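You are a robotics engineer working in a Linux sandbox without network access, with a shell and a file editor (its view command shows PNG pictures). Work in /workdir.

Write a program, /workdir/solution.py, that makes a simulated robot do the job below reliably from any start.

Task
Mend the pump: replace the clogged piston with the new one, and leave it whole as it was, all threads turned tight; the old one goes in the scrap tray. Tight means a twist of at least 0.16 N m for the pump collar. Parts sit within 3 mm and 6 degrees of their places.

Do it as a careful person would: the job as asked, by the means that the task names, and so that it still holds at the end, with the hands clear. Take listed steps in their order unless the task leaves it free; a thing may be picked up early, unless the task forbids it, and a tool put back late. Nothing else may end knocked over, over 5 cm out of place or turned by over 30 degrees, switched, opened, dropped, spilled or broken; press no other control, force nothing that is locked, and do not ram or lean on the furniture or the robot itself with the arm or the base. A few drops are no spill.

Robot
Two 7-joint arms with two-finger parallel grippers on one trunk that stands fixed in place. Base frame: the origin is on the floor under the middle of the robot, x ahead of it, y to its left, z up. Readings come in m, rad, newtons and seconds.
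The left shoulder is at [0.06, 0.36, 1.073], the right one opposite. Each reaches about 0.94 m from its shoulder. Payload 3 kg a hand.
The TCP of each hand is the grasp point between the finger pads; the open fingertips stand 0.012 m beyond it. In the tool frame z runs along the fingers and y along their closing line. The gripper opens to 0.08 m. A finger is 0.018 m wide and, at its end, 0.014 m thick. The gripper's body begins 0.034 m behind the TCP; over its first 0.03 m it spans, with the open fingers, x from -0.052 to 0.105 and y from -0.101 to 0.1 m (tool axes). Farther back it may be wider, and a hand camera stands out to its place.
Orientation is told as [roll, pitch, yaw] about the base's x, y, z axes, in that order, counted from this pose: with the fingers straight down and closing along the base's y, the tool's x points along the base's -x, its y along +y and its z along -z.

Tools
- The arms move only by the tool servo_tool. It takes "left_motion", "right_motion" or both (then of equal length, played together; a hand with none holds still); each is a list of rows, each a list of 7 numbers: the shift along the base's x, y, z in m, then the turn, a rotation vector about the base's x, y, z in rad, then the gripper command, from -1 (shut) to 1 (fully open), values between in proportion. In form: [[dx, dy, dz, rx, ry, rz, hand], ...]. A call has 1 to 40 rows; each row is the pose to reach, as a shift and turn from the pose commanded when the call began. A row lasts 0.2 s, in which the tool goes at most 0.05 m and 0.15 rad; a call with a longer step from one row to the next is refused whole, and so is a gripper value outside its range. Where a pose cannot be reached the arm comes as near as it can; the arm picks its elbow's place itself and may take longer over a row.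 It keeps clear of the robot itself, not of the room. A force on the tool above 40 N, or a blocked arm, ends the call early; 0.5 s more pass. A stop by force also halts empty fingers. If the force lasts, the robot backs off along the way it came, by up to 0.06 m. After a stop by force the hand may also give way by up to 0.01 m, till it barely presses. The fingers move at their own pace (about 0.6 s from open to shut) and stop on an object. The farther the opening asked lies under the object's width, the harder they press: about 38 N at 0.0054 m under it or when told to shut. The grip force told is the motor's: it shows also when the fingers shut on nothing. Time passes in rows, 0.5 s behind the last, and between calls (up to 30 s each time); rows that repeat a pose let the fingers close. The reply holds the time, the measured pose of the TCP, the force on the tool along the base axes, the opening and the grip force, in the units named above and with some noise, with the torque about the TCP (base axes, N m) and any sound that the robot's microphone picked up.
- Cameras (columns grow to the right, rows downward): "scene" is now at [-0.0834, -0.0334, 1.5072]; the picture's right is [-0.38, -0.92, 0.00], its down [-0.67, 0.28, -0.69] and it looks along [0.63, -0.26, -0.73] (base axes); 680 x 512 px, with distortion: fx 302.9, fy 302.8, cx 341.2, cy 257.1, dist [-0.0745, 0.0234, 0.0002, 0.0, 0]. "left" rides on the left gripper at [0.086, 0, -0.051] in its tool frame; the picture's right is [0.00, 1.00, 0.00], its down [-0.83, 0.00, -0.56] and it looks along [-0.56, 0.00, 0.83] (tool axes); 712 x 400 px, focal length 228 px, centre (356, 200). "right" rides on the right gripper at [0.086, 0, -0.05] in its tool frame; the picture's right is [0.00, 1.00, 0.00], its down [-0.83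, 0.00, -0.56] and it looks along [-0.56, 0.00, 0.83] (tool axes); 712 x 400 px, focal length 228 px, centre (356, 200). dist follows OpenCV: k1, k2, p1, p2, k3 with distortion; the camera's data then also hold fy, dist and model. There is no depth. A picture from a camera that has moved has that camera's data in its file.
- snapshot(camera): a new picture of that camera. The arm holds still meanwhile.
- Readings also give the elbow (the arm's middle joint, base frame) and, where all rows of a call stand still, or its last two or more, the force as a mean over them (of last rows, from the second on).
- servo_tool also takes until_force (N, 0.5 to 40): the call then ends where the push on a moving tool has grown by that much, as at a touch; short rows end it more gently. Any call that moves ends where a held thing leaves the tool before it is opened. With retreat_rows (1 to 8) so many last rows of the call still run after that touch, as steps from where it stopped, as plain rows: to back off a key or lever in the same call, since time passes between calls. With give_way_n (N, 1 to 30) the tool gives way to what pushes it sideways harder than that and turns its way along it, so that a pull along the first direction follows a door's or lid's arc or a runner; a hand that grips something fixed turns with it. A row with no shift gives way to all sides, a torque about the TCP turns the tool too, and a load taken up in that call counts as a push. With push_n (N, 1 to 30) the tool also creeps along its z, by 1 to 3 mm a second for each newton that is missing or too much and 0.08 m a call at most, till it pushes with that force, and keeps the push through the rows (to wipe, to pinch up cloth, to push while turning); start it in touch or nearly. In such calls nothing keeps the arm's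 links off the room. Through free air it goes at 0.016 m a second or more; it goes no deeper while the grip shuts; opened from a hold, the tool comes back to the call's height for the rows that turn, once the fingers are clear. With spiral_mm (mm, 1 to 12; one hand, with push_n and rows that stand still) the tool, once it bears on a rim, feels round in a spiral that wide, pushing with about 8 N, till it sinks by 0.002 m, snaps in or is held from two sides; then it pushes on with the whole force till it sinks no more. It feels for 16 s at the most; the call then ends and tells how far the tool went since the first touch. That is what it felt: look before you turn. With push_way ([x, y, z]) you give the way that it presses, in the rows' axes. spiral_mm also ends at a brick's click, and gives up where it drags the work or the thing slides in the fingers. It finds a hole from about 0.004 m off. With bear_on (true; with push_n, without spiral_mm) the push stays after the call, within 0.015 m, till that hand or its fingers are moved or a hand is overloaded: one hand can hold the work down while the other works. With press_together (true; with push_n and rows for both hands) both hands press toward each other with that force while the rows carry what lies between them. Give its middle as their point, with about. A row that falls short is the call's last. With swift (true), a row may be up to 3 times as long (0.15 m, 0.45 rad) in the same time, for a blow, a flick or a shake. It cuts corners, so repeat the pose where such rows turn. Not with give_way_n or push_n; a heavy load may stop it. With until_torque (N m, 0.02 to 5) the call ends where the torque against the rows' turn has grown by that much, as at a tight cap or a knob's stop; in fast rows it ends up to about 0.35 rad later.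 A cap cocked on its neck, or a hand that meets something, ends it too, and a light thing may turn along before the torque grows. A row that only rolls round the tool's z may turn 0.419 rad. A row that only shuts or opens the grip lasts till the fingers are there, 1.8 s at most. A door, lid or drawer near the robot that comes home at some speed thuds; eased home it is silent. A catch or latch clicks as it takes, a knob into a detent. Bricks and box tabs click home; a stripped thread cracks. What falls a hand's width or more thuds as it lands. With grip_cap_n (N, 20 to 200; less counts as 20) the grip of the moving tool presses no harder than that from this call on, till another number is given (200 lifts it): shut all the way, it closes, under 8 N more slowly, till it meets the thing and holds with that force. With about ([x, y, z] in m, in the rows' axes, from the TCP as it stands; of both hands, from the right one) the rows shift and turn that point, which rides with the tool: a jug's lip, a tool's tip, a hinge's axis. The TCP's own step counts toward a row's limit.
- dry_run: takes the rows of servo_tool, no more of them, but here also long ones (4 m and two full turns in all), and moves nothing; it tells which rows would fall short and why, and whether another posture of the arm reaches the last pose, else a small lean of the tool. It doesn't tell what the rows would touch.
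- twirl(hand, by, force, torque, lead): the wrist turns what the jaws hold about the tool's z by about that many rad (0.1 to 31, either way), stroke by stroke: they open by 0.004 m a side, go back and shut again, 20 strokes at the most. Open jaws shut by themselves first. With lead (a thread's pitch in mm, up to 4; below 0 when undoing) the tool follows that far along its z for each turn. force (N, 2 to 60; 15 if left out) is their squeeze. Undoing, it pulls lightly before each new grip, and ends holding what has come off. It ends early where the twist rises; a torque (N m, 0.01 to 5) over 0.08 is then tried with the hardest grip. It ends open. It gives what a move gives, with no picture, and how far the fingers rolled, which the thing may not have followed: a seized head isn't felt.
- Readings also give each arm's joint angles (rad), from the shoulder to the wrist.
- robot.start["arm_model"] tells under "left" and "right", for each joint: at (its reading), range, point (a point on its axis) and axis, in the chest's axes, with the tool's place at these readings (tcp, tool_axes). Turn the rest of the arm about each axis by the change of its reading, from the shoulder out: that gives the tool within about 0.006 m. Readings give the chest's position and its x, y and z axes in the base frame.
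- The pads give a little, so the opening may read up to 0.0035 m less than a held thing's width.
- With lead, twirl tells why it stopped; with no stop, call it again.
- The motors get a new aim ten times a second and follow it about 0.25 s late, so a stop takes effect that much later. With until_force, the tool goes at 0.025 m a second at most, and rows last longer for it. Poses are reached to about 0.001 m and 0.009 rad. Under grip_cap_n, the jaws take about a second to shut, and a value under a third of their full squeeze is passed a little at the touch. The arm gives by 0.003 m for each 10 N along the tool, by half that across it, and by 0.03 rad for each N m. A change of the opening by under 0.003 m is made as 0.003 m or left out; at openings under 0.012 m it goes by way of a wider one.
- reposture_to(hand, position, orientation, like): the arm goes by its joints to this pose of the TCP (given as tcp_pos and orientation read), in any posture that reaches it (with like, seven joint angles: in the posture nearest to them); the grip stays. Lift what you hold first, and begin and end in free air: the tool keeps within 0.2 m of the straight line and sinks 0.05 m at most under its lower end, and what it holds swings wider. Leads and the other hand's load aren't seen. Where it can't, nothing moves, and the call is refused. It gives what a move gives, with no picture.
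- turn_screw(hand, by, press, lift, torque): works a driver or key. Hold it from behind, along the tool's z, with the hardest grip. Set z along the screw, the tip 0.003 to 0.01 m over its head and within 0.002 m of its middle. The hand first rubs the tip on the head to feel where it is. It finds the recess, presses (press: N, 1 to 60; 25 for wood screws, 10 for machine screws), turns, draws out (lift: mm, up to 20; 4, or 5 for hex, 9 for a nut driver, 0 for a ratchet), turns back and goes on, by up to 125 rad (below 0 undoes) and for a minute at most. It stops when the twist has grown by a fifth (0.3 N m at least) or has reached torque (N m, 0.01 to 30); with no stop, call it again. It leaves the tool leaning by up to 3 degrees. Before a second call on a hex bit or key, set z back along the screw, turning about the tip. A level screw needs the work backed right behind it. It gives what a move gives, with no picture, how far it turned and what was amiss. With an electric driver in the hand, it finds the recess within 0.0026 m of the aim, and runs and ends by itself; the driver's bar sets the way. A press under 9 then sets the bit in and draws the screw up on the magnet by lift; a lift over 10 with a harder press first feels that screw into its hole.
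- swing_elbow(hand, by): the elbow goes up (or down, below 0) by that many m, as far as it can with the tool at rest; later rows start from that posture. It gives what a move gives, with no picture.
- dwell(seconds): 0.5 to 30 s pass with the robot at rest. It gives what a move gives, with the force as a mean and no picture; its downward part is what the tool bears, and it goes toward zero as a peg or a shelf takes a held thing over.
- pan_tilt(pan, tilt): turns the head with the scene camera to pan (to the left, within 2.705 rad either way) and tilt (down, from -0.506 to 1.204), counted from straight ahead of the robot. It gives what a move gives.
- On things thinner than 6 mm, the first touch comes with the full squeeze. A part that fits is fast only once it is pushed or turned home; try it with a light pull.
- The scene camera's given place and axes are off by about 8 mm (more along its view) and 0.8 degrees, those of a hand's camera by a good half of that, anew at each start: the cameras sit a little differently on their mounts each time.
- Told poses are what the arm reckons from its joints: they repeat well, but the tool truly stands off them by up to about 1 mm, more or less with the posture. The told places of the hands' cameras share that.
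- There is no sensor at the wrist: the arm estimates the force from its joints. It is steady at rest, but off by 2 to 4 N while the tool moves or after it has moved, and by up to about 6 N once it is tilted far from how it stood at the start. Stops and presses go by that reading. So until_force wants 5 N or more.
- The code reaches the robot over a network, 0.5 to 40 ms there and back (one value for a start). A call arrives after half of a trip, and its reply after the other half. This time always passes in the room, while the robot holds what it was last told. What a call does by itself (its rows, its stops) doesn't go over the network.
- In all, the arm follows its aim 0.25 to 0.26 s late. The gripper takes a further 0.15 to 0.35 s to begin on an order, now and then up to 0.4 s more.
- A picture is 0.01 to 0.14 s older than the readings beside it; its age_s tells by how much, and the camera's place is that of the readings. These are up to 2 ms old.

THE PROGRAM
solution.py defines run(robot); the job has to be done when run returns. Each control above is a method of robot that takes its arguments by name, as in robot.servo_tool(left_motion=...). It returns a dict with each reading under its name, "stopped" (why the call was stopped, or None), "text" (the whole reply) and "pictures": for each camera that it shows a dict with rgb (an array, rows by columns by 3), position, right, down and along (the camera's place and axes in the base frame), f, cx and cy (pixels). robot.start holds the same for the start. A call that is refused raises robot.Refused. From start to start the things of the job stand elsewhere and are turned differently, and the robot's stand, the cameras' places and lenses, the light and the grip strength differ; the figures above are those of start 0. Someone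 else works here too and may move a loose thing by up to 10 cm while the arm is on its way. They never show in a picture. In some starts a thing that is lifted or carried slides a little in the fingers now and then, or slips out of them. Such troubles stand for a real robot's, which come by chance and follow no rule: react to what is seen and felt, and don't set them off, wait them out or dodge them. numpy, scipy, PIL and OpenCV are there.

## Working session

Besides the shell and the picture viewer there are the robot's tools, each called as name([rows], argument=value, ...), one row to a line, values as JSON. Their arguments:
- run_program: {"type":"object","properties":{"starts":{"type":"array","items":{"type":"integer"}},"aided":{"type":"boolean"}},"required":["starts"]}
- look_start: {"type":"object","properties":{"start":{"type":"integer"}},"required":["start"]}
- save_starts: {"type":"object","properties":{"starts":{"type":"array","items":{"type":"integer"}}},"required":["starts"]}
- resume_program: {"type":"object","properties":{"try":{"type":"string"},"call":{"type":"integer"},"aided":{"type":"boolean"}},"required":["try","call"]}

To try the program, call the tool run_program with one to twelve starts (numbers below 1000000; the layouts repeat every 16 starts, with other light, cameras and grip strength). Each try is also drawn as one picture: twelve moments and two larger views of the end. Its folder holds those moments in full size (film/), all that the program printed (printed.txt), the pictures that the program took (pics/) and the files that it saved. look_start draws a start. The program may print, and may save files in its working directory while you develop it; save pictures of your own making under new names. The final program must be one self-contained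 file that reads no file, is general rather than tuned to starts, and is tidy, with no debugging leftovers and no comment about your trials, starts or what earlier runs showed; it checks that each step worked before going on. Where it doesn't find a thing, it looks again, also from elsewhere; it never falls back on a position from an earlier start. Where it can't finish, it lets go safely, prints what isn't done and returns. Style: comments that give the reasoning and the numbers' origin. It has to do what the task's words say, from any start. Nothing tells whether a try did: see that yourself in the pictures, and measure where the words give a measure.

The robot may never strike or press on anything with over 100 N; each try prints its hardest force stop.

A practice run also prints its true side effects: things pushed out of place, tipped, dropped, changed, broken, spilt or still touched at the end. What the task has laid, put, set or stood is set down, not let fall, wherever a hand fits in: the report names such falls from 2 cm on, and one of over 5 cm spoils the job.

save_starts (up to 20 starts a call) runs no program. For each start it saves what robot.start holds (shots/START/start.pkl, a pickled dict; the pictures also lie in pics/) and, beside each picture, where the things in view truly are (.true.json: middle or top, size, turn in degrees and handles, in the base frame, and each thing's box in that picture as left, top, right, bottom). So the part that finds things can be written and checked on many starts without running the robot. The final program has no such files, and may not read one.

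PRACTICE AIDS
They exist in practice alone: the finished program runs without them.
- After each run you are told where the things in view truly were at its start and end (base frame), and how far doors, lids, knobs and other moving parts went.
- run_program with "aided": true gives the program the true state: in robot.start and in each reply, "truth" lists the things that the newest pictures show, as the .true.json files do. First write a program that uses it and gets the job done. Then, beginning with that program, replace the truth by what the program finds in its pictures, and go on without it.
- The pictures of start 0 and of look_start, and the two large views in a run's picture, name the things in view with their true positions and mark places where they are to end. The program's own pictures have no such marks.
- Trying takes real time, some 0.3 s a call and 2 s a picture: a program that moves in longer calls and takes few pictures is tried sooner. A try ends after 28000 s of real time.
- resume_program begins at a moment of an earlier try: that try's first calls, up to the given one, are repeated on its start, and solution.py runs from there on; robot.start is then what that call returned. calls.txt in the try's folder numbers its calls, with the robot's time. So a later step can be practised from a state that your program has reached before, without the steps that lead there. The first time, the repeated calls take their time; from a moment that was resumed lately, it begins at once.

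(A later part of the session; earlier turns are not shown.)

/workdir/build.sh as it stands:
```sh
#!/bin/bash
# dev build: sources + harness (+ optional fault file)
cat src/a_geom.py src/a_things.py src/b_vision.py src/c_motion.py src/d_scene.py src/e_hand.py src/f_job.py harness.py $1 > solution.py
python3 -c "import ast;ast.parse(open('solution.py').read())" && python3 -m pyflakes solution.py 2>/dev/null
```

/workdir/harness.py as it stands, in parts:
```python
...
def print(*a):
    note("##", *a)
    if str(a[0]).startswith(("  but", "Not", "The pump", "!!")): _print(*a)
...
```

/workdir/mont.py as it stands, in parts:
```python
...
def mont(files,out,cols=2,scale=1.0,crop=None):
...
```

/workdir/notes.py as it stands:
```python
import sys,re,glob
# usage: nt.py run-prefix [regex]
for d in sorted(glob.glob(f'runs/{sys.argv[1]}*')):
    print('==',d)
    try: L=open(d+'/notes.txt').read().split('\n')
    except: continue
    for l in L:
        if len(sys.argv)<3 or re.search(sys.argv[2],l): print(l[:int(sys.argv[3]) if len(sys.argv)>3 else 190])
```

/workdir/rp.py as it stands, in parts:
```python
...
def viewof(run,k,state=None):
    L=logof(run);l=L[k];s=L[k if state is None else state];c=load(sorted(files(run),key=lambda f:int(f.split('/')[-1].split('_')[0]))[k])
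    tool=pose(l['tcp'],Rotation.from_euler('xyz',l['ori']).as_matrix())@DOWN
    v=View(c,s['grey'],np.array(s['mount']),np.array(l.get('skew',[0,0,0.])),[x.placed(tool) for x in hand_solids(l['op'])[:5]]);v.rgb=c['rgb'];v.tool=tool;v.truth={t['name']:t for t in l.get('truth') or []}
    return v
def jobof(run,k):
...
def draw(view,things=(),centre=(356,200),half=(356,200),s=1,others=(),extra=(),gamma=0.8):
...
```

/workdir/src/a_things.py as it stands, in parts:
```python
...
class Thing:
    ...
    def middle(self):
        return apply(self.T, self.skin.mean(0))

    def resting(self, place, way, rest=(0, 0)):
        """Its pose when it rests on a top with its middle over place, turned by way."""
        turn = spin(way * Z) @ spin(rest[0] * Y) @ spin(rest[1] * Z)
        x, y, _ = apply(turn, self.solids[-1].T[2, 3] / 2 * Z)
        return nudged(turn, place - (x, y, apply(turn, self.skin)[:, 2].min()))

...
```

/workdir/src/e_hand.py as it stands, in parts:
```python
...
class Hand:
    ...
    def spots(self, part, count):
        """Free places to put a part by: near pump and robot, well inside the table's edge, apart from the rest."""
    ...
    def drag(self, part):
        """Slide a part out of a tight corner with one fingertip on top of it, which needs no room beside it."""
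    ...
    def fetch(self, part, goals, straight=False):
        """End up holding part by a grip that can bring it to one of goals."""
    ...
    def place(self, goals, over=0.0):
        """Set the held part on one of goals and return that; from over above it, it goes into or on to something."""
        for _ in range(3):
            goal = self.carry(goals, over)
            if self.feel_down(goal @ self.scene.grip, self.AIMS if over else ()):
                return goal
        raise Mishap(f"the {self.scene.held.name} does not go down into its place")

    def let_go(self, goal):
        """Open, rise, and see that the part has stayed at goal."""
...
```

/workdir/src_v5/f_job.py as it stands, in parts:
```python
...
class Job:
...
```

run_program(starts=[85])

```text
start 85: the program ran to its end; ended at 475 s after 296 calls; force stops 0; side effects: none; picture: runs/032_start85/film.png
truly, at the start (base frame, m): new piston middle [0.673, -0.159, 0.782], turned 135.0 degrees; pump collar middle [0.7, -0.06, 0.834], turned 0.0 degrees; pump head middle [0.7, -0.08, 0.884], turned 0.0 degrees; clogged piston middle [0.7, -0.06, 0.84], turned 0.0 degrees; scrap top [0.44, -0.06, 0.744], turned 0.0 degrees; leaflet middle [0.655, 0.351, 0.873], turned -180.0 degrees; leaflet middle [0.793, 0.095, 0.873], turned 0.0 degrees; scrap tray middle [0.44, -0.06, 0.755], turned 0.0 degrees
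truly, at the end (base frame, m): new piston middle [0.7, -0.059, 0.841], turned 141.0 degrees; pump collar middle [0.7, -0.06, 0.834], turned 94.0 degrees; pump head middle [0.7, -0.08, 0.884], turned 0.0 degrees; clogged piston middle [0.435, -0.059, 0.786], turned 21.0 degrees; scrap top [0.436, -0.059, 0.744], turned 0.0 degrees; leaflet middle [0.793, 0.095, 0.873], turned 0.0 degrees; scrap tray middle [0.436, -0.059, 0.755], turned 0.0 degrees; splash guard middle [0.36, 0.493, 0.793], turned -180.0 degrees; splash guard middle [0.36, 0.528, 0.793], turned -180.0 degrees; splash guard middle [0.36, 0.562, 0.793], turned -180.0 degrees; splash guard middle [0.36, 0.597, 0.793], turned -180.0 degrees
!! dropped head [-54.   0. 162.]
  but: injected
!! dropped collar [-49.   0. 182.]
  but: injected
The pump is mended and the clogged piston is in the scrap tray.
```

```bash
cd /workdir && cat > x_flip2.py <<'EOF'

# ---- fault injection: the parked collar is turned over, and dragged ----
_put_by = Hand.put_by
_DONE = set()
def _pb(self, by_feel=False):
    part = self.scene.held
    _put_by(self, by_feel)
    if part.name == "collar" and part.name not in _DONE and not by_feel:
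        _DONE.add(part.name)
        for lean, less in ((np.pi / 2, 0.3), (np.pi, 0.3)):
            opts = [(p, w) for p in self.spots(part, 3) for w in np.arange(16) * np.pi / 8 if self.resting(part, [p], [(lean, 0)], [w])]
            opts = opts if lean < 3 else [(p, w) for p, _ in opts for w in np.arange(16) * np.pi / 8]
            goals = [part.resting(p, w, (lean - less, r)) for p, w in opts for r in (0, np.pi)]
            print("!! turning", np.round(lean, 1))
            self.fetch(part, goals)
            g = self.place(goals)
            p, w = opts[[np.allclose(g, T) for T in goals].index(True) // 2]
            self.let_go(part.resting(p, w, (lean, 0)))
        self.drag(part)
        self.drag(part)
        print("!! turned and dragged")
Hand.put_by = _pb
EOF
./build.sh x_flip2.py
```

```text
(no output)
```

run_program(starts=[85,82])

```text
start 85: the program ran to its end; ended at 594 s after 363 calls; force stops 0; side effects: none; picture: runs/033_start85/film.png
truly, at the start (base frame, m): new piston middle [0.673, -0.159, 0.782], turned 135.0 degrees; pump collar middle [0.7, -0.06, 0.834], turned 0.0 degrees; pump head middle [0.7, -0.08, 0.884], turned 0.0 degrees; clogged piston middle [0.7, -0.06, 0.84], turned 0.0 degrees; scrap top [0.44, -0.06, 0.744], turned 0.0 degrees; leaflet middle [0.655, 0.351, 0.873], turned -180.0 degrees; leaflet middle [0.793, 0.095, 0.873], turned 0.0 degrees; scrap tray middle [0.44, -0.06, 0.755], turned 0.0 degrees
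truly, at the end (base frame, m): new piston middle [0.7, -0.06, 0.841], turned 137.0 degrees; pump collar middle [0.7, -0.06, 0.834], turned -141.0 degrees; pump head middle [0.7, -0.08, 0.884], turned 0.0 degrees; clogged piston middle [0.44, -0.06, 0.786], turned 20.0 degrees; scrap top [0.44, -0.06, 0.744], turned 0.0 degrees; leaflet middle [0.793, 0.095, 0.873], turned 0.0 degrees; scrap tray middle [0.44, -0.06, 0.755], turned 0.0 degrees; splash guard middle [0.36, 0.493, 0.793], turned -180.0 degrees; splash guard middle [0.36, 0.528, 0.793], turned -180.0 degrees; splash guard middle [0.36, 0.562, 0.793], turned -180.0 degrees; splash guard middle [0.36, 0.597, 0.793], turned -180.0 degrees
!! turning 1.6
  but: the collar has not stayed where it was put
The pump is mended and the clogged piston is in the scrap tray.

start 82: the program ran to its end; ended at 642 s after 382 calls; force stops 0; side effects: none; picture: runs/033_start82/film.png
truly, at the start (base frame, m): new piston middle [0.891, -0.462, 0.782], turned 105.0 degrees; pump collar middle [0.7, -0.29, 0.834], turned -45.0 degrees; pump head middle [0.686, -0.304, 0.884], turned -45.0 degrees; clogged piston middle [0.7, -0.29, 0.84], turned -45.0 degrees; scrap top [0.516, -0.106, 0.744], turned -45.0 degrees; leaflet middle [0.791, -0.128, 0.873], turned -46.0 degrees; scrap tray middle [0.516, -0.106, 0.755], turned -45.0 degrees
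truly, at the end (base frame, m): new piston middle [0.7, -0.29, 0.84], turned -34.0 degrees; pump collar middle [0.7, -0.29, 0.834], turned -120.0 degrees; pump head middle [0.686, -0.304, 0.884], turned -45.0 degrees; clogged piston middle [0.517, -0.104, 0.786], turned -25.0 degrees; scrap top [0.516, -0.106, 0.744], turned -45.0 degrees; leaflet middle [0.791, -0.128, 0.873], turned -46.0 degrees; scrap tray middle [0.516, -0.106, 0.755], turned -45.0 degrees
!! turning 1.6
  but: the collar has not stayed where it was put
The pump is mended and the clogged piston is in the scrap tray.
```

```bash
cd /workdir && python3 notes.py 033 '##|drag|touched|slid|check collar|find collar' 150 | head -90
```

```text
== runs/033_start82
   0.0 p-1 ## find the pump
  65.0 p9  check collar 0.81 <700.9 -288.7 822.7 lean 0.5 to -127 x -44.8>
  65.0 p9  ## take the head off
  81.8 p10 ## put the head by
  99.1 p12 ## unscrew the collar
 105.7 p13 check collar 0.77 <700.5 -288.8 823.0 lean 0.5 to -22 x -44.8>
 177.6 p13 ## put the collar by
 195.4 p15 check collar 0.71 <598.1 -363.2 738.9 lean 0.1 to -15 x 20.0>
 195.4 p15 ## !! turning 1.60
 206.1 p16 check collar 0.62 <598.9 -363.1 738.8 lean 0.1 to -46 x 9.9>
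 227.4 p18 check collar 0.17 <602.2 -357.6 766.6 lean 85.3 to -92 x -92.9>
 227.4 p18 ##   but: the collar has not stayed where it was put
 227.4 p18 ## get clear
 249.0 p22 check collar 0.07 <698.8 -289.5 820.2 lean 2.8 to -90 x -44.4>
 249.0 p22 check collar 0.03 <697.7 -287.7 853.8 lean 8.5 to 156 x -44.8>
 249.0 p22 find collar 0.91 <592.9 -400.5 758.9 lean 180.0 to 128 x 14.8>
 270.4 p25 check collar 0.83 <593.0 -400.3 759.5 lean 179.9 to 171 x 14.8>
 270.4 p25 ## put the clogged piston in the tray
 304.2 p30 ## put the new piston in
 347.3 p33 ## put the collar on
 386.3 p34 check collar 0.96 <592.9 -399.0 760.4 lean 179.8 to 175 x 84.9>
 412.7 p36 check collar 0.83 <692.2 -449.4 767.7 lean 90.3 to 163 x -17.6>
 450.6 p37 check collar 0.64 <693.5 -450.2 767.0 lean 90.6 to 164 x 82.2>
 472.9 p39 check collar 1.00 <683.5 -447.4 739.6 lean 0.0 to -116 x -106.2>
 481.1 p40 check collar 0.60 <683.1 -448.6 738.9 lean 0.1 to -41 x 13.8>
 517.6 p42 check collar 0.71 <699.5 -289.0 832.2 lean 1.0 to -23 x 25.2>
 517.6 p42 ## tighten the collar
 521.3 p43 check collar 0.81 <699.0 -289.0 832.1 lean 0.7 to 3 x 25.2>
 587.6 p44 check collar 0.82 <699.4 -289.1 822.9 lean 0.8 to 35 x -44.8>
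 587.6 p44 ## press the head on
 621.7 p47 ## look the work over
 640.8 p51 check collar 0.81 <699.4 -288.9 822.5 lean 1.3 to -15 x -44.9>
 640.8 p51 ## The pump is mended and the clogged piston is in the scrap tray.
== runs/033_start85
   0.0 p-1 ## find the pump
  63.1 p9  check collar 0.91 <699.6 -60.3 822.8 lean 0.6 to -51 x 0.3>
  63.1 p9  ## take the head off
  80.0 p10 ## put the head by
  97.7 p12 ## unscrew the collar
 104.5 p13 check collar 0.89 <699.5 -60.6 822.6 lean 0.4 to 69 x 0.3>
 177.1 p13 ## put the collar by
 194.6 p15 check collar 0.91 <499.8 -171.7 738.8 lean 0.1 to 96 x 120.0>
 194.6 p15 ## !! turning 1.60
 204.4 p16 check collar 0.85 <499.2 -170.5 738.9 lean 0.0 to 175 x 120.1>
 225.1 p18 check collar 0.16 <300.0 -65.7 766.1 lean 96.3 to 131 x -50.8>
 225.1 p18 ##   but: the collar has not stayed where it was put
 225.1 p18 ## get clear
 250.3 p22 check collar 0.08 <700.4 -60.9 816.6 lean 3.5 to -63 x 0.3>
 250.3 p22 check collar 0.11 <698.9 -59.9 852.6 lean 3.0 to 164 x 0.3>
 250.3 p22 find collar 0.82 <303.5 -47.6 762.8 lean 91.9 to 171 x -11.7>
 274.0 p25 check collar 0.33 <306.7 -47.3 766.2 lean 94.3 to 157 x -24.8>
 274.0 p25 ## put the clogged piston in the tray
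 313.1 p30 ## put the new piston in
 347.1 p33 ## put the collar on
 386.4 p34 check collar 0.97 <306.0 -52.3 768.0 lean 91.0 to 138 x -119.3>
 412.6 p36 check collar 0.67 <731.9 -184.0 738.8 lean 0.1 to 82 x 70.1>
 416.8 p37 check collar 0.84 <730.9 -184.2 738.3 lean 0.1 to 64 x 50.1>
 458.5 p39 check collar 0.87 <700.1 -60.2 831.9 lean 0.4 to 65 x 40.3>
 458.5 p39 ## tighten the collar
 461.3 p40 check collar 0.84 <700.0 -60.3 831.8 lean 0.7 to 78 x 40.3>
 539.7 p41 check collar 0.89 <700.2 -60.1 822.6 lean 0.6 to 76 x 0.3>
 539.7 p41 ## press the head on
 572.8 p44 ## look the work over
 592.6 p48 check collar 0.90 <700.1 -60.1 823.2 lean 0.5 to -54 x 0.3>
 592.6 p48 ## The pump is mended and the clogged piston is in the scrap tray.
```

```bash
cd /workdir && cat > x_flip2.py <<'EOF'

# ---- fault injection: the parked collar is turned over, and dragged ----
_next = Job.next_step
_ST = dict(drags=0)
def _turn(hand, part):
    lean = np.pi / 2 if part.T[2, 2] > 0.7 else np.pi
    opts = [(p, w) for p in hand.spots(part, 3) for w in np.arange(16) * np.pi / 8 if hand.resting(part, [p], [(lean, 0)], [w])]
    goals = [part.resting(p, w, (lean - 0.3, r)) for p, w in opts for r in (0, np.pi)]
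    hand.fetch(part, goals)
    g = hand.place(goals)
    p, w = opts[[np.allclose(g, T) for T in goals].index(True) // 2]
    hand.let_go(part.resting(p, w, (lean, 0)))
def _n(self):
    step, c = _next(self), self.scene.collar
    if step and step[0].startswith("put the clogged") and _ST["drags"] < 3:
        if c.T[2, 2] > -0.7:
            return "!! turn", lambda: _turn(self.hand, c)
        _ST["drags"] += 1
        return "!! drag", lambda: self.hand.drag(c)
    return step
Job.next_step = _n
EOF
./build.sh x_flip2.py
```

```text
(no output)
```

run_program(starts=[85,82])

```text
start 85: the program ran to its end; ended at 789 s after 482 calls; force stops 0; side effects: none; picture: runs/034_start85/film.png
truly, at the start (base frame, m): new piston middle [0.673, -0.159, 0.782], turned 135.0 degrees; pump collar middle [0.7, -0.06, 0.834], turned 0.0 degrees; pump head middle [0.7, -0.08, 0.884], turned 0.0 degrees; clogged piston middle [0.7, -0.06, 0.84], turned 0.0 degrees; scrap top [0.44, -0.06, 0.744], turned 0.0 degrees; leaflet middle [0.655, 0.351, 0.873], turned -180.0 degrees; leaflet middle [0.793, 0.095, 0.873], turned 0.0 degrees; scrap tray middle [0.44, -0.06, 0.755], turned 0.0 degrees
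truly, at the end (base frame, m): new piston middle [0.701, -0.06, 0.841], turned 143.0 degrees; pump collar middle [0.7, -0.06, 0.834], turned 132.0 degrees; pump head middle [0.7, -0.08, 0.884], turned 0.0 degrees; clogged piston middle [0.439, -0.058, 0.786], turned 20.0 degrees; scrap top [0.44, -0.06, 0.744], turned 0.0 degrees; leaflet middle [0.793, 0.095, 0.873], turned 0.0 degrees; scrap tray middle [0.44, -0.06, 0.755], turned 0.0 degrees; splash guard middle [0.36, 0.493, 0.793], turned -180.0 degrees; splash guard middle [0.36, 0.528, 0.793], turned -180.0 degrees; splash guard middle [0.36, 0.562, 0.793], turned -180.0 degrees; splash guard middle [0.36, 0.597, 0.793], turned -180.0 degrees
!! turn
  but: the collar has not stayed where it was put
!! turn
!! drag
!! drag
!! drag
The pump is mended and the clogged piston is in the scrap tray.

start 82: the program ran to its end; ended at 3383 s after 2841 calls; force stops 0; side effects: wj collar is still touched; picture: runs/034_start82/film.png
truly, at the start (base frame, m): new piston middle [0.891, -0.462, 0.782], turned 105.0 degrees; pump collar middle [0.7, -0.29, 0.834], turned -45.0 degrees; pump head middle [0.686, -0.304, 0.884], turned -45.0 degrees; clogged piston middle [0.7, -0.29, 0.84], turned -45.0 degrees; scrap top [0.516, -0.106, 0.744], turned -45.0 degrees; leaflet middle [0.791, -0.128, 0.873], turned -46.0 degrees; scrap tray middle [0.516, -0.106, 0.755], turned -45.0 degrees
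truly, at the end (base frame, m): new piston middle [0.7, -0.291, 0.84], turned 137.0 degrees; pump collar middle [0.328, -0.154, 1.045], turned -15.0 degrees; pump head middle [0.522, -0.3, 0.752], turned -60.0 degrees; clogged piston middle [0.518, -0.104, 0.786], turned -25.0 degrees; scrap top [0.516, -0.106, 0.744], turned -45.0 degrees; scrap tray middle [0.516, -0.106, 0.755], turned -45.0 degrees
!! turn
!! turn
!! drag
!! drag
!! drag
  but: the collar has not stayed where it was put
  but: the collar does not go down into its place
  but: the collar does not go down into its place
  but: the collar does not go down into its place
  but: the collar does not go down into its place
  but: the collar does not go down into its place
  but: the collar does not go down into its place
  but: the collar does not go down into its place
  but: the collar does not go down into its place
  but: the collar does not go down into its place
  but: the collar does not go down into its place
  but: the fingertip does not feel the collar
Not finished, because the collar is not to be found. Still to do: find the parts, and all after it.
```

```bash
cd /workdir && python3 notes.py 034 '##|drag|touched|slid|check collar|find collar' 150 | grep -A28 -m2 '!! drag' | head -70;  python3 notes.py 034_start85 '##|drag|touched|slid|check collar|find collar' 150 | grep -A28 -m2 '!! drag'
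```

```text
 313.2 p24 ## !! drag
 313.2 p24 drag collar 0 [ 0.6  -0.37  0.77  0.    0.    0.    0.3 ] [ 35.75 -36.96  -0.  ]
 325.1 p24 touched [-0.49 -0.07 -0.83] [ 0.  -0.2 -0.2]
 329.2 p24 slid [ 34.91 -36.47  -1.13] [-1.6  3.1  5.2]
 351.5 p28 check collar 0.90 <628.3 -388.4 760.3 lean 180.0 to -164 x 90.0>
 351.5 p28 ## !! drag
 351.5 p28 drag collar 0 [ 0.63 -0.4   0.77  0.    0.    0.    0.25] [-29.93  25.16  -0.  ]
 365.2 p28 touched [ 0.81 -0.1   0.  ] [-0.3  1.3  0.5]
 368.6 p28 slid [-28.09  25.1    0.  ] [ 2.2 -1.4  5.6]
 390.9 p32 check collar 0.95 <603.8 -365.2 759.7 lean 180.0 to 143 x 90.0>
 390.9 p32 ## !! drag
 390.9 p32 drag collar 0 [ 0.61 -0.37  0.77  0.    0.    0.    0.29] [ 30.07 -33.33  -0.  ]
 404.6 p32 touched [0.29 0.32 0.5 ] [-0.9  1.4 -0.1]
 408.2 p32 slid [ 30.19 -32.98   0.1 ] [-2.3  3.4  3.5]
 430.9 p36 check collar 0.93 <629.4 -389.7 759.2 lean 180.0 to 127 x 90.0>
 430.9 p36 ## put the clogged piston in the tray
 465.5 p41 ## put the new piston in
 508.9 p44 ## put the collar on
 547.7 p45 check collar 1.00 <629.6 -388.4 760.5 lean 180.0 to 138 x 90.0>
 573.7 p47 check collar 0.36 <686.1 -451.9 762.0 lean 81.3 to -167 x -156.9>
 573.7 p47 ##   but: the collar has not stayed where it was put
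 573.7 p47 ## get clear
 599.6 p51 check collar 0.07 <699.8 -288.4 819.8 lean 2.9 to 38 x -44.9>
 599.6 p51 check collar 0.04 <697.2 -287.8 855.8 lean 9.0 to 161 x -45.3>
 599.6 p51 find collar 0.83 <669.8 -459.6 764.8 lean 88.9 to -15 x -18.3>
 620.7 p54 check collar 0.79 <669.5 -458.7 766.2 lean 90.0 to -15 x -90.8>
 620.7 p54 ## put the collar on
 660.6 p55 check collar 0.74 <668.4 -458.5 767.5 lean 90.9 to -15 x -14.5>
 688.5 p57 check collar 1.00 <683.3 -445.8 740.1 lean 0.0 to -127 x -106.2>
 696.8 p58 check collar 0.70 <682.3 -446.6 739.5 lean 0.0 to -66 x 13.8>
 867.7 p61 ##   but: the collar does not go down into its place
 867.7 p61 ## get clear
 885.8 p62 check collar 0.89 <598.4 -363.6 739.7 lean 0.0 to -82 x 20.0>
 906.3 p66 check collar 0.93 <598.5 -363.5 739.1 lean 0.0 to -88 x 20.0>
 308.4 p28 ## !! drag
 308.4 p28 drag collar 0.08 [ 0.34 -0.15  0.78 -0.39 -0.08  0.    1.77] [109.56  -9.81  -0.  ]
 320.8 p28 touched [ 0.44  0.92 -1.62] [-1.3  0.8  3.3]
 328.7 p28 slid [109.24  -9.38 -17.32] [-5.2  0.1  6.4]
 351.9 p32 check collar 0.90 <373.5 -169.6 761.3 lean 180.0 to 178 x -180.0>
 351.9 p32 ## !! drag
 351.9 p32 drag collar 0.08 [ 0.41 -0.2   0.77  0.    0.    0.    0.85] [109.99  -1.34  -0.  ]
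 364.2 p32 touched [ 0.03 -0.06 -1.28] [0.4 0.2 2.5]
 372.1 p32 slid [110.23  -1.46 -17.68] [-3.2  0.1  4.6]
 394.9 p36 check collar 0.86 <452.0 -169.7 761.5 lean 180.0 to 180 x -180.0>
 394.9 p36 ## !! drag
 394.9 p36 drag collar 0 [ 0.46 -0.18  0.77  0.    0.    0.    0.75] [48.1  -1.51 -0.  ]
 408.2 p36 touched [ 0.9   0.11 -1.44] [-0.3 -1.5  1.2]
 412.1 p36 slid [48.   -1.29 -1.74] [-3.9 -0.4  3.4]
 436.0 p40 check collar 0.92 <484.8 -169.0 761.7 lean 179.9 to -175 x -180.0>
 436.0 p40 ## put the clogged piston in the tray
 471.1 p45 ## put the new piston in
 504.2 p48 ## put the collar on
 539.3 p49 check collar 0.65 <482.3 -167.0 760.5 lean 179.9 to -76 x -59.6>
 572.4 p52 check collar 0.99 <686.1 -192.5 766.7 lean 90.8 to 115 x -65.2>
 603.2 p53 check collar 0.74 <685.7 -194.2 766.9 lean 89.6 to 114 x 19.4>
 623.4 p55 check collar 1.00 <678.7 -176.4 740.0 lean 0.0 to 102 x -87.4>
 631.8 p56 check collar 0.92 <678.6 -176.7 739.1 lean 0.1 to 36 x 42.6>
 666.7 p58 check collar 0.92 <699.9 -59.9 832.3 lean 0.2 to -60 x 40.3>
 666.7 p58 ## tighten the collar
 670.6 p59 check collar 0.91 <699.9 -60.0 832.5 lean 0.6 to 67 x 40.3>
 734.9 p60 check collar 0.82 <700.1 -59.9 823.1 lean 0.5 to 88 x 0.2>
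 734.9 p60 ## press the head on
 767.6 p63 ## look the work over
 787.4 p67 check collar 0.91 <700.1 -60.1 823.5 lean 0.5 to -99 x 0.2>
 787.4 p67 ## The pump is mended and the clogged piston is in the scrap tray.Exception ignored on flushing sys.stdout:
BrokenPipeError: [Errno 32] Broken pipe
```

```bash
cd /workdir && awk '$1>655 && $1<960' runs/034_start82/notes.txt | grep -v probe | cut -c1-200 | head -70; awk '$1>700 && $1<770' runs/034_start82/notes.txt | grep probe | cut -c1-100 | head -20; tail -40 runs/034_start82/notes.txt | cut -c1-170
```

```text
 660.6 p55 expect collar <669.5 -458.7 766.2 lean 90.0 to -15 x 164.9>
 660.6 p55 check collar 0.74 <668.4 -458.5 767.5 lean 90.9 to -15 x -14.5>
 666.9 p55 plan cost 0.83 0.05 [array([ 0.68, -0.45,  0.76,  0.86, -0.25,  0.  , -1.85])]
 680.6 p56 held collar 0.90 0.00 free 1.00 [ 2.64 -0.51 -0.6 ] [0.06 7.2  0.04]
 685.9 p56 lowered collar [-0.37 -0.06 -0.94] [0. 0.]
 688.5 p57 expect collar <683.4 -447.9 739.9 lean 0.0 to 0 x -106.2>
 688.5 p57 check collar 1.00 <683.3 -445.8 740.1 lean 0.0 to -127 x -106.2>
 688.5 p57 plan cost 0.30 0.05 [array([ 0.68, -0.45,  0.76,  0.  , -0.  ,  0.  ,  0.24]), array([ 0.7 , -0.29,  0.85,  0.  ,  0.  ,  0.  ,  0.44])]
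 696.8 p58 expect collar <683.3 -445.8 740.1 lean 0.0 to -127 x 13.8>
 696.8 p58 check collar 0.70 <682.3 -446.6 739.5 lean 0.0 to -66 x 13.8>
 703.5 p58 plan cost 0.30 0.06 [array([ 0.7 , -0.29,  0.85,  0.  ,  0.  ,  0.  ,  0.44])]
 712.3 p59 held collar 0.81 0.00 free 0.81 [-0.82 -0.42 -0.91] [-0.11  0.16 -0.01]
 722.6 p59 lowered collar [-0.48  0.    6.44] [0. 0.]
 760.9 p59 plan cost 0.30 0.05 [array([ 0.7 , -0.29,  0.85,  0.  ,  0.  ,  0.  ,  0.44])]
 765.6 p60 held collar 0.79 0.00 free 0.81 [-0.   -0.17 -2.23] [ 0.25  0.68 -0.  ]
 776.1 p60 lowered collar [0.52 0.3  5.94] [0. 0.]
 814.5 p60 plan cost 0.30 0.05 [array([ 0.7 , -0.29,  0.85,  0.  ,  0.  ,  0.  ,  0.44])]
 818.5 p61 held collar 0.83 0.00 free 0.81 [-0.23 -0.39 -2.54] [ 0.04  0.6  -0.  ]
 829.2 p61 lowered collar [ 0.12 -0.1   5.34] [0. 0.]
 867.7 p61 ##   but: the collar does not go down into its place
 867.7 p61 ## get clear
 869.4 p61 plan cost 0.00 0.05 [array([ 0.6 , -0.36,  0.76,  0.  ,  0.  ,  0.  ,  0.35])]
 885.8 p62 expect collar <598.4 -363.3 739.9 lean 0.0 to 0 x 20.0>
 885.8 p62 check collar 0.89 <598.4 -363.6 739.7 lean 0.0 to -82 x 20.0>
 906.3 p66 expect scrap tray <513.8 -104.9 740.2 lean 0.4 to 110 x 135.4>
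 906.3 p66 check scrap tray 0.78 <513.8 -104.8 740.1 lean 0.5 to 109 x 135.5>
 906.3 p66 expect collar <598.4 -363.6 739.7 lean 0.0 to -82 x 20.0>
 906.3 p66 check collar 0.93 <598.5 -363.5 739.1 lean 0.0 to -88 x 20.0>
 906.3 p66 expect head <537.4 -289.1 739.7 lean 0.0 to -25 x -148.5>
 906.3 p66 check head 0.86 <537.5 -288.9 739.8 lean 0.1 to -28 x -148.8>
 906.3 p66 expect clogged piston <516.3 -102.4 744.1 lean 0.2 to -79 x 45.6>
 906.3 p66 check clogged piston 0.81 <516.4 -102.4 744.0 lean 0.2 to -63 x 45.8>
 906.3 p66 expect new piston <699.5 -289.2 797.9 lean 0.0 to 0 x 25.1>
 906.3 p66 check new piston 0.89 <699.7 -289.3 798.0 lean 0.0 to 0 x 25.1>
 906.3 p66 ## put the collar on
 906.3 p66 plan cost 0.30 0.05 [array([ 0.6 , -0.36,  0.76,  0.  ,  0.  , -0.  ,  0.35]), array([ 0.7 , -0.29,  0.85,  0.  ,  0.  ,  0.  ,  0.44])]
 915.6 p67 expect collar <598.5 -363.5 739.1 lean 0.0 to -88 x 20.0>
 915.6 p67 check collar 0.85 <598.7 -363.4 739.4 lean 0.1 to -105 x 20.0>
 921.9 p67 plan cost 0.30 0.05 [array([ 0.7 , -0.29,  0.85,  0.  ,  0.  ,  0.  ,  0.44])]
 930.9 p68 held collar 0.84 -0.21 free 0.88 [ 0.36 -0.32 -0.25] [ 0.09  0.9  -0.  ]
 941.2 p68 lowered collar [ 0.42 -0.1   7.13] [0. 0.]
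 725.0 p59   probe [0. 0.] 0.00 4.50
 727.2 p59   probe [1. 0.] -0.10 4.90
 729.4 p59   probe [-1.  0.] 0.10 2.70
 731.6 p59   probe [0.5  0.87] -0.20 3.20
 733.8 p59   probe [-0.5  -0.87] -0.30 3.00
 736.0 p59   probe [-0.5   0.87] -0.20 3.10
 738.2 p59   probe [ 0.5  -0.87] -0.20 2.70
 740.4 p59   probe [2. 0.] -0.40 3.00
 742.6 p59   probe [1.62 1.18] -0.20 2.20
 744.8 p59   probe [0.62 1.9 ] -0.40 2.20
 747.0 p59   probe [-0.62  1.9 ] -0.40 1.90
 749.2 p59   probe [-1.62  1.18] -0.40 0.90
 751.4 p59   probe [-2.  0.] -0.50 1.60
 753.6 p59   probe [-1.62 -1.18] -0.60 3.20
 755.8 p59   probe [-0.62 -1.9 ] -0.70 2.10
 758.0 p59   probe [ 0.62 -1.9 ] -0.60 2.30
 760.2 p59   probe [ 1.62 -1.18] -0.60 1.70
3159.6 p173expect collar <597.6 182.0 764.7 lean 54.1 to 48 x 36.6>
3159.6 p173check collar 0.35 <598.3 183.0 763.6 lean 52.8 to 45 x 34.4>
3190.0 p177expect collar <699.6 -289.0 828.4 lean 0.0 to 0 x -44.9>
3190.0 p177check collar 0.08 <700.2 -289.4 817.8 lean 2.4 to -19 x -45.2>
3190.0 p177expect collar <699.6 -289.0 853.4 lean 0.0 to 0 x -44.9>
3190.0 p177check collar 0.08 <699.7 -288.4 860.0 lean 1.1 to 8 x -44.9>
3190.0 p177find collar 0.46 <448.0 -283.3 769.0 lean 87.6 to -139 x -133.3>
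3215.3 p180expect collar <448.0 -283.3 769.0 lean 87.6 to -139 x -133.3>
3215.3 p180check collar 0.22 <446.5 -285.1 763.9 lean 85.1 to -148 x -146.7>
3215.3 p180find collar 0.45 <319.4 -183.6 763.6 lean 91.4 to -57 x 135.7>
3243.4 p183expect collar <319.4 -183.6 763.6 lean 91.4 to -57 x 135.7>
3243.4 p183check collar 0.27 <310.8 -185.8 747.2 lean 92.3 to -53 x 134.3>
3243.4 p183find collar 0.51 <505.1 -332.5 765.3 lean 75.5 to -134 x -141.0>
3269.5 p186expect collar <505.1 -332.5 765.3 lean 75.5 to -134 x -141.0>
3269.5 p186check collar 0.25 <504.1 -337.6 769.2 lean 86.2 to -140 x -155.6>
3291.9 p190expect scrap tray <513.7 -104.6 740.0 lean 0.5 to 101 x 135.6>
3291.9 p190check scrap tray 0.78 <513.7 -104.6 740.0 lean 0.6 to 101 x 135.5>
3291.9 p190expect collar <699.6 -289.0 828.4 lean 0.0 to 0 x -44.9>
3291.9 p190check collar 0.07 <699.4 -289.5 819.9 lean 2.4 to -91 x -45.1>
3291.9 p190expect collar <699.6 -289.0 853.4 lean 0.0 to 0 x -44.9>
3291.9 p190check collar 0.05 <700.5 -288.6 850.1 lean 3.0 to 13 x -45.1>
3291.9 p190find collar 0.58 <388.8 -249.1 766.9 lean 90.4 to 67 x -113.0>
3317.8 p193expect collar <388.8 -249.1 766.9 lean 90.4 to 67 x -113.0>
3317.8 p193check collar 0.18 <386.9 -247.8 768.7 lean 101.8 to 59 x -124.1>
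3317.8 p193tumbled collar 0.28 <377.1 -247.2 760.1 lean 83.6 to 39 x 40.7>
3317.8 p193way round collar 0.52 0.02 <325.3 -194.7 739.8 lean 0.0 to 29 x -27.7>
3317.8 p193find collar 0.52 <325.3 -194.7 739.8 lean 0.0 to 29 x -27.7>
3347.6 p196expect collar <325.3 -194.7 739.8 lean 0.0 to 29 x -27.7>
3347.6 p196check collar 0.19 <321.0 -200.5 739.5 lean 0.0 to 30 x -27.7>
3347.6 p196find collar 0.62 <324.9 -153.3 766.4 lean 76.8 to -132 x -136.8>
3376.4 p199expect collar <324.9 -153.3 766.4 lean 76.8 to -132 x -136.8>
3376.4 p199check collar 0.24 <323.6 -154.7 758.3 lean 73.5 to -138 x -141.4>
3376.4 p199tumbled collar 0.35 <306.7 -175.3 762.7 lean 87.1 to 45 x 57.1>
3376.4 p199expect head <537.8 -289.3 739.8 lean 0.2 to -18 x -148.9>
3376.4 p199check head 0.77 <537.7 -288.9 739.7 lean 0.2 to -23 x -149.5>
3376.4 p199expect clogged piston <516.1 -102.1 743.8 lean 0.2 to -32 x 46.5>
3376.4 p199check clogged piston 0.83 <516.3 -101.7 743.6 lean 0.2 to -34 x 46.4>
3376.4 p199expect new piston <699.4 -289.9 798.5 lean 0.0 to 0 x 25.1>
3376.4 p199check new piston 0.91 <699.3 -289.8 798.6 lean 0.0 to 0 x 25.1>
3376.4 p199## Not finished, because the collar is not to be found. Still to do: find the parts, and all after it.
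```

View /workdir/runs/034_start82/film.png

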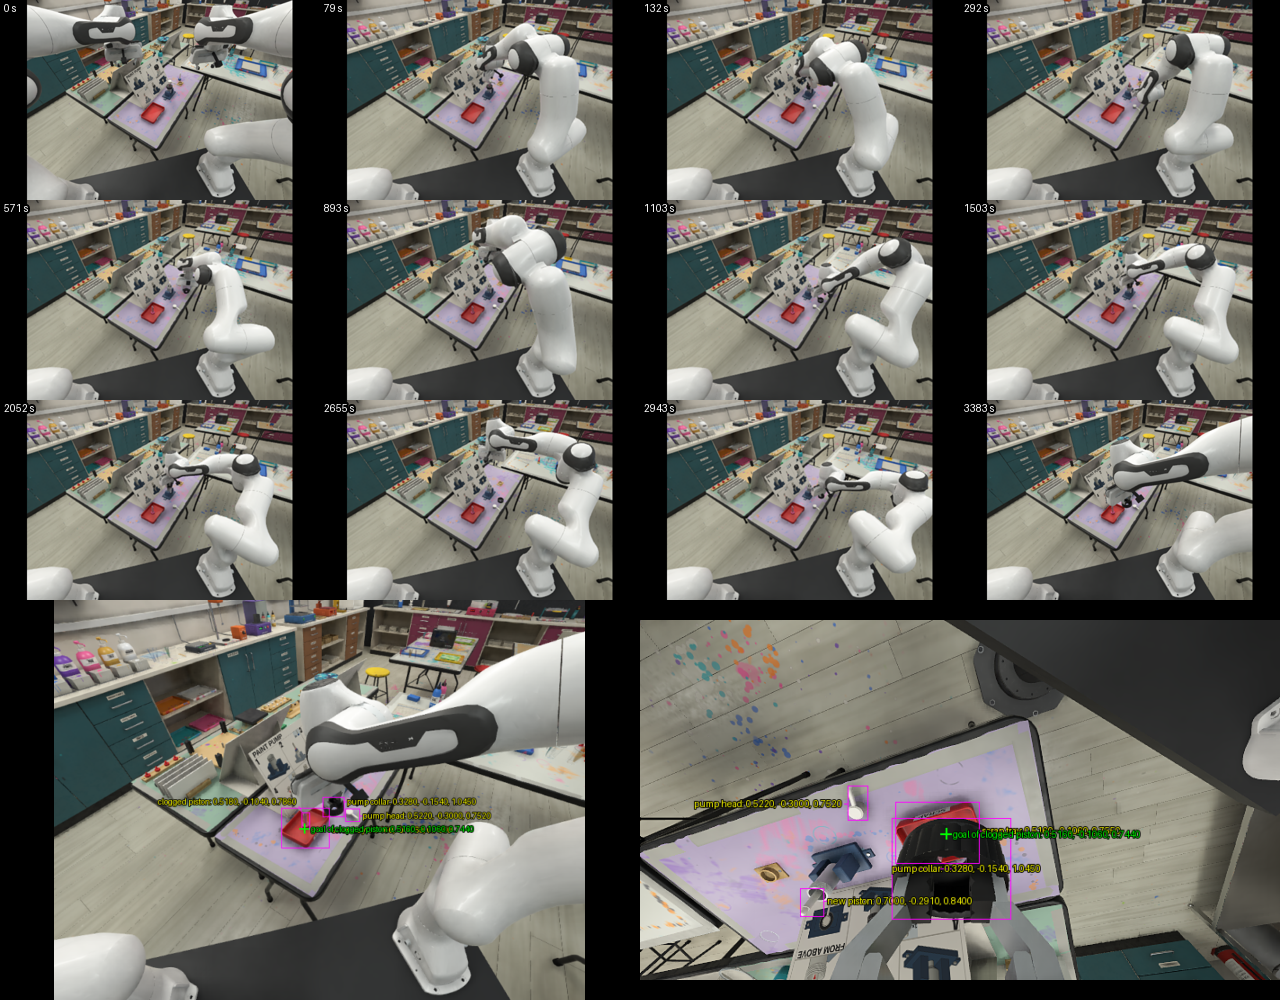

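```bash
cd /workdir && grep -h "lowered collar" runs/026_*/notes.txt runs/03[1-3]_*/notes.txt | awk '$1>300' | cut -c1-80 | head -40; echo; grep -E "lowered collar|##|held collar" runs/034_start82/notes.txt | awk '$1>900' | cut -c1-130 | head -120 | grep -v "held" | head -70; ls runs/034_start82/pics | sed -n '110,130p'
```

```text
 420.1 p36 lowered collar [-1.04 -0.27 -0.49] [0. 0.]
 300.8 p25 lowered collar [-0.1  -0.09 -0.5 ] [0. 0.]
 331.9 p30 lowered collar [ 0.25 -0.08 -1.05] [0. 0.]
 303.1 p25 lowered collar [-0.14  0.17 -0.37] [0. 0.]
 300.2 p25 lowered collar [ 0.04 -0.06 -1.34] [0. 0.]
 409.7 p31 lowered collar [-0.    0.37  0.49] [0. 0.]
 359.4 p32 lowered collar [ 0.24 -0.15 -0.43] [0. 0.]
 331.4 p27 lowered collar [-0.65  0.23 -1.25] [0. 0.]
 442.5 p38 lowered collar [ 1.09 -0.33 21.85] [0. 0.]
 447.3 p38 lowered collar [-0.61  0.77  6.05] [0. 0.]
 451.1 p38 lowered collar [ 0.09  0.27 -0.35] [0. 0.]
 365.8 p32 lowered collar [ 0.24  0.11 -1.26] [0. 0.]
 435.7 p36 lowered collar [ 0.19  0.13 -1.06] [0. 0.]
 498.0 p40 lowered collar [ 0.06  0.19 -0.09] [0. 0.]
 530.1 p43 lowered collar [ 1.17 -0.33 23.17] [0. 0.]
 535.4 p43 lowered collar [-0.63 -0.43  0.37] [0. 0.]
 303.3 p27 lowered collar [-0.4  -0.52 -1.05] [0. 0.]
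 445.1 p43 lowered collar [-0.24  0.21  0.15] [0. 0.]
 399.7 p38 lowered collar [ 0.36 -0.18 -0.35] [0. 0.]
 336.4 p29 lowered collar [ 0.25  0.03 -0.57] [0. 0.]
 409.8 p35 lowered collar [-0.36  0.03 -0.24] [0. 0.]
 470.3 p38 lowered collar [-0.26 -0.17 -0.33] [0. 0.]
 505.2 p41 lowered collar [ 0.31 -0.39 22.66] [0. 0.]
 514.9 p41 lowered collar [-0.79 -0.09  0.06] [-1.  0.]
 410.0 p35 lowered collar [-0.65  0.49 -0.5 ] [0. 0.]
 441.5 p38 lowered collar [-0.05 -0.03 22.86] [0. 0.]
 455.7 p38 lowered collar [-0.45 -0.23  0.36] [-0.5  -0.87]

 906.3 p66 ## put the collar on
 941.2 p68 lowered collar [ 0.42 -0.1   7.13] [0. 0.]
 994.1 p69 lowered collar [ 1.02 -0.3   6.63] [0. 0.]
1046.8 p70 lowered collar [-0.08 -0.5   5.83] [0. 0.]
1085.1 p70 ##   but: the collar does not go down into its place
1085.1 p70 ## get clear
1123.8 p75 ## put the collar on
1159.0 p77 lowered collar [-0.18  0.    7.28] [0. 0.]
1212.4 p78 lowered collar [ 0.12 -0.3   6.88] [0. 0.]
1261.9 p79 lowered collar [ 0.62  0.6  38.08] [0. 0.]
1270.6 p79 lowered collar [0.52 0.   6.98] [1. 0.]
1308.9 p79 ##   but: the collar does not go down into its place
1308.9 p79 ## get clear
1347.4 p84 ## put the collar on
1382.6 p86 lowered collar [0.02 0.3  7.04] [0. 0.]
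1436.3 p87 lowered collar [ 0.22 -0.1   6.94] [0. 0.]
1489.4 p88 lowered collar [ 0.42 -0.3   6.54] [0. 0.]
1527.7 p88 ##   but: the collar does not go down into its place
1527.7 p88 ## get clear
1566.4 p93 ## put the collar on
1598.1 p95 lowered collar [ 0.22  0.3  38.64] [0. 0.]
1604.6 p95 lowered collar [ 0.22 -0.5   6.64] [0. 0.]
1657.7 p96 lowered collar [-0.28  0.6   6.34] [0. 0.]
1711.4 p97 lowered collar [-0.28 -0.4   6.24] [0. 0.]
1749.8 p97 ##   but: the collar does not go down into its place
1749.8 p97 ## get clear
1788.4 p102## put the collar on
1824.0 p104lowered collar [0.22 0.   7.04] [0. 0.]
1877.7 p105lowered collar [ 0.02 -0.2   6.94] [0. 0.]
1930.8 p106lowered collar [0.12 0.1  6.44] [0. 0.]
1969.2 p106##   but: the collar does not go down into its place
1969.2 p106## get clear
2008.5 p111## put the collar on
2043.6 p113lowered collar [-0.08  0.2   7.72] [0. 0.]
2097.1 p114lowered collar [ 0.72 -0.2   7.41] [0. 0.]
2150.1 p115lowered collar [ 0.52 -0.1   7.61] [0. 0.]
2188.5 p115##   but: the collar does not go down into its place
2188.5 p115## get clear
2226.9 p120## put the collar on
2262.5 p122lowered collar [-0.38  0.3   7.34] [0. 0.]
2316.2 p123lowered collar [-0.28  0.6   7.44] [0. 0.]
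2369.9 p124lowered collar [ 0.42 -0.1   7.54] [0. 0.]
2408.3 p124##   but: the collar does not go down into its place
2408.3 p124## get clear
2447.1 p129## put the collar on
2481.7 p131lowered collar [ 0.02 -0.2   7.44] [0. 0.]
2535.5 p132lowered collar [-0.08  0.3   7.54] [0. 0.]
2585.1 p133lowered collar [ 0.52  1.1  39.24] [0. 0.]
2591.6 p133lowered collar [-0.68 -0.5   6.94] [0. 0.]
2629.9 p133##   but: the collar does not go down into its place
2629.9 p133## get clear
2668.6 p138## put the collar on
2704.2 p140lowered collar [-0.38 -0.3   7.94] [0. 0.]
2757.7 p141lowered collar [ 0.12 -0.4   7.54] [0. 0.]
2807.4 p142lowered collar [ 0.02  0.7  39.64] [0. 0.]
2816.1 p142lowered collar [ 1.22 -0.2   7.64] [1. 0.]
2854.4 p142##   but: the collar does not go down into its place
2854.4 p142## get clear
2893.5 p147## put the collar on
2935.9 p147##   but: the fingertip does not feel the collar
2935.9 p147## get clear
3376.4 p199## Not finished, because the collar is not to be found. Still to do: find the parts, and all after it.
178_right.png
1793_right.json
1793_right.png
1803_right.json
1803_right.png
184_right.json
184_right.png
1864_right.json
1864_right.png
1924_right.json
1924_right.png
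194_right.json
194_right.png
1990_right.json
1990_right.png
1996_right.json
1996_right.png
199_right.json
199_right.png
2000_right.json
2000_right.png
```

```bash
cd /workdir && cat mont.py; sed -n 1,60p rp.py
```

```text
import sys,cv2,numpy as np
def mont(files,out,cols=2,scale=1.0,crop=None):
    ims=[]
    for f in files:
        im=cv2.imread(f) if isinstance(f,str) else f
        if crop: im=im[crop[1]:crop[3],crop[0]:crop[2]]
        im=cv2.resize(im,None,fx=scale,fy=scale,interpolation=cv2.INTER_CUBIC if scale>1 else cv2.INTER_AREA)
        ims.append(im)
    h=max(i.shape[0] for i in ims);w=max(i.shape[1] for i in ims)
    rows=(len(ims)+cols-1)//cols
    M=np.zeros((rows*h,cols*w,3),np.uint8)
    for k,i in enumerate(ims): M[k//cols*h:k//cols*h+i.shape[0],k%cols*w:k%cols*w+i.shape[1]]=i
    cv2.imwrite(out,M)
if __name__=='__main__':
    mont(sys.argv[4:],sys.argv[1],int(sys.argv[2]),float(sys.argv[3]))
# offline replay helpers
for _f in ('a_geom','a_things','b_vision','c_motion','d_scene','e_hand','f_job'): exec(open(f'/workdir/src/{_f}.py').read())
import json,glob,time
from vt import load
from mont import mont
np.set_printoptions(precision=2,suppress=True,linewidth=220)
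def _fmt(a):
    if isinstance(a, np.ndarray) and a.shape == (4, 4):
        return f"<{a[0,3]*1000:.1f} {a[1,3]*1000:.1f} {a[2,3]*1000:.1f} lean {np.degrees(angle(a[:3,2],Z)):.1f} to {np.degrees(heading(a[:,2])):.0f} x {np.degrees(heading(a[:,0])):.1f}>"
    if isinstance(a, (float, np.floating)): return f"{a:.2f}"
    return str(a)
QUIET=[False]
def note(*a):
    if not QUIET[0]: print(*map(_fmt,a))
class Fake:
    def dry_run(s,**k): return {'text':'ok'}
def logof(run): return json.load(open(f'runs/{run}/log.json'))
def files(run): return sorted(f for f in glob.glob(f'runs/{run}/pics/*.png') if not f.split('/')[-1].startswith('000'))
def viewof(run,k,state=None):
    L=logof(run);l=L[k];s=L[k if state is None else state];c=load(sorted(files(run),key=lambda f:int(f.split('/')[-1].split('_')[0]))[k])
    tool=pose(l['tcp'],Rotation.from_euler('xyz',l['ori']).as_matrix())@DOWN
    v=View(c,s['grey'],np.array(s['mount']),np.array(l.get('skew',[0,0,0.])),[x.placed(tool) for x in hand_solids(l['op'])[:5]]);v.rgb=c['rgb'];v.tool=tool;v.truth={t['name']:t for t in l.get('truth') or []}
    return v
def jobof(run,k):
    l=logof(run)[k];r=Fake();r.start={'right_tcp_pos':l['tcp'],'right_orientation':l['ori'],'right_opening':l['op']}
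    j=Job(r);s=j.scene
    for t in [s.holder,s.cup]+s.loose:
        T=l['things'][t.name];t.T=None if T is None else np.array(T)
        if t.name==l['held']: s.held=t;s.grip=np.array(l['grip'])
    s.leaflet=[Solid(False,np.array(T),np.array(h),None) for T,h in l['leaflet']]
    s.skew=np.array(l.get('skew',[0,0,0.]));s.grey=l['grey'];s.mount=np.array(l['mount'])
    try: z=np.load(f'runs/{run}/table.npz');s.places,s.room=z['places'],z['room']
    except: pass
    s.spout=s.holder.T@pose(.132*Z,-np.pi/2*Z) if s.holder.T is not None else None
    s.look=lambda:viewof(run,k)
    return j
def draw(view,things=(),centre=(356,200),half=(356,200),s=1,others=(),extra=(),gamma=0.8):
    u,v=view.project(np.array(centre)) if len(centre)==3 else centre
    hx,hy=(half,half) if np.isscalar(half) else half
    u0,v0=int(u-hx),int(v-hy)
    M=np.array([[s,0,-s*u0+(s-1)/2],[0,s,-s*v0+(s-1)/2]],float)
    im=cv2.warpAffine((255*(view.rgb[:,:,::-1]/255.)**gamma).astype(np.uint8),M,(int(2*hx*s),int(2*hy*s)),flags=cv2.INTER_CUBIC)
    def dots(uv,col):
        for p in uv@M[:,:2].T+M[:,2]:
            if np.abs(p).max()<1e4: cv2.circle(im,(int(p[0]*16),int(p[1]*16)),20 if s>1.5 else 12,col,-1,cv2.LINE_AA,4)
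    things=[t for t in things if t.T is not None]
    for t in things:
        rest=[x for o in things if o is not t for x in o.placed()]+list(others)
        P,uv,n,pa=outline(view,t.placed(),rest)
        if not len(P): continue
        off,cl=find_edges(view,uv,n,pa,2);g=(cl>0.25)&(np.abs(off)<1.2)
        dots(uv[g],(0,255,0));dots(uv[~g],(0,0,255))
    for x in extra: dots(view.project(x.edges(view.eye,0.004)[0]),(0,255,255))
    return im
def topmap(scene,marks=(),s=1400):
    P=apply(scene.holder.T,grid(np.arange(-.45,.4,1/s*1.0),np.arange(-.25,.25,1/s),(0,)));nx=len(np.arange(-.45,.4,1/s))
    H=Relief(scene.foot,scene.solids(),0).under(P)-scene.foot[2]
    q=apply(inverse(scene.holder.T),P);room=scene.room.reshape(200,160)[np.clip(((q[:,0]+.5)/.005+.5).astype(int),0,199),np.clip(((q[:,1]+.4)/.005+.5).astype(int),0,159)]
    im=np.where((room>0)[:,None],np.array([200,150,170]),np.array([60,60,60]));im=np.where((H>.001)[:,None],np.clip(np.c_[H*0+40,H*1500+60,255-H*600],0,255),im).astype(np.uint8).reshape(nx,-1,3).transpose(1,0,2)[::-1].copy()
    for k,m in enumerate(marks):
```

```bash
cd /workdir && awk '$1>2850 && $1<2965' runs/034_start82/notes.txt | grep -v -E "probe|expect" | cut -c1-170 | head -40; cat > t46.py <<'EOF'
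from rp import *
run='034_start82'
ims=[]
for k in (52,53,54,55,57,58,59,147,148):
    j=jobof(run,k);v=viewof(run,k)
    c=j.scene.collar
    ctr=c.middle() if c.T is not None and not j.scene.held and k<148 else (356,230)
    im=draw(v,[],ctr,(70,60) if k not in(59,148) else (140,120),3 if k not in (59,148) else 1.5,gamma=0.6)
    cv2.putText(im,str(k),(5,20),0,0.7,(0,255,255),2);ims.append(im)
mont(ims,'v/a.png',3)
EOF
python3 t46.py
```

```text
2854.4 p142##   but: the collar does not go down into its place
2854.4 p142## get clear
2856.1 p142plan cost 0.00 0.05 [array([ 0.6 , -0.36,  0.76,  0.  ,  0.  ,  0.  ,  0.35])]
2872.6 p143check collar 0.86 <598.2 -363.7 739.9 lean 0.0 to -67 x 20.0>
2893.5 p147check scrap tray 0.77 <513.8 -104.9 740.1 lean 0.5 to 100 x 135.6>
2893.5 p147check collar 0.92 <598.1 -364.2 739.4 lean 0.1 to -71 x 20.0>
2893.5 p147check head 0.84 <537.6 -289.2 739.9 lean 0.2 to -17 x -148.0>
2893.5 p147check clogged piston 0.81 <516.3 -102.6 743.9 lean 0.2 to -37 x 46.4>
2893.5 p147check new piston 0.89 <699.6 -289.8 798.4 lean 0.0 to 0 x 25.1>
2893.5 p147## put the collar on
2893.5 p147stops [inf inf inf inf inf inf]
2893.5 p147drag collar 0 [ 0.6  -0.37  0.77  0.    0.    0.    0.29] [ 35.78 -34.32  -0.  ]
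2935.9 p147##   but: the fingertip does not feel the collar
2935.9 p147## get clear
```

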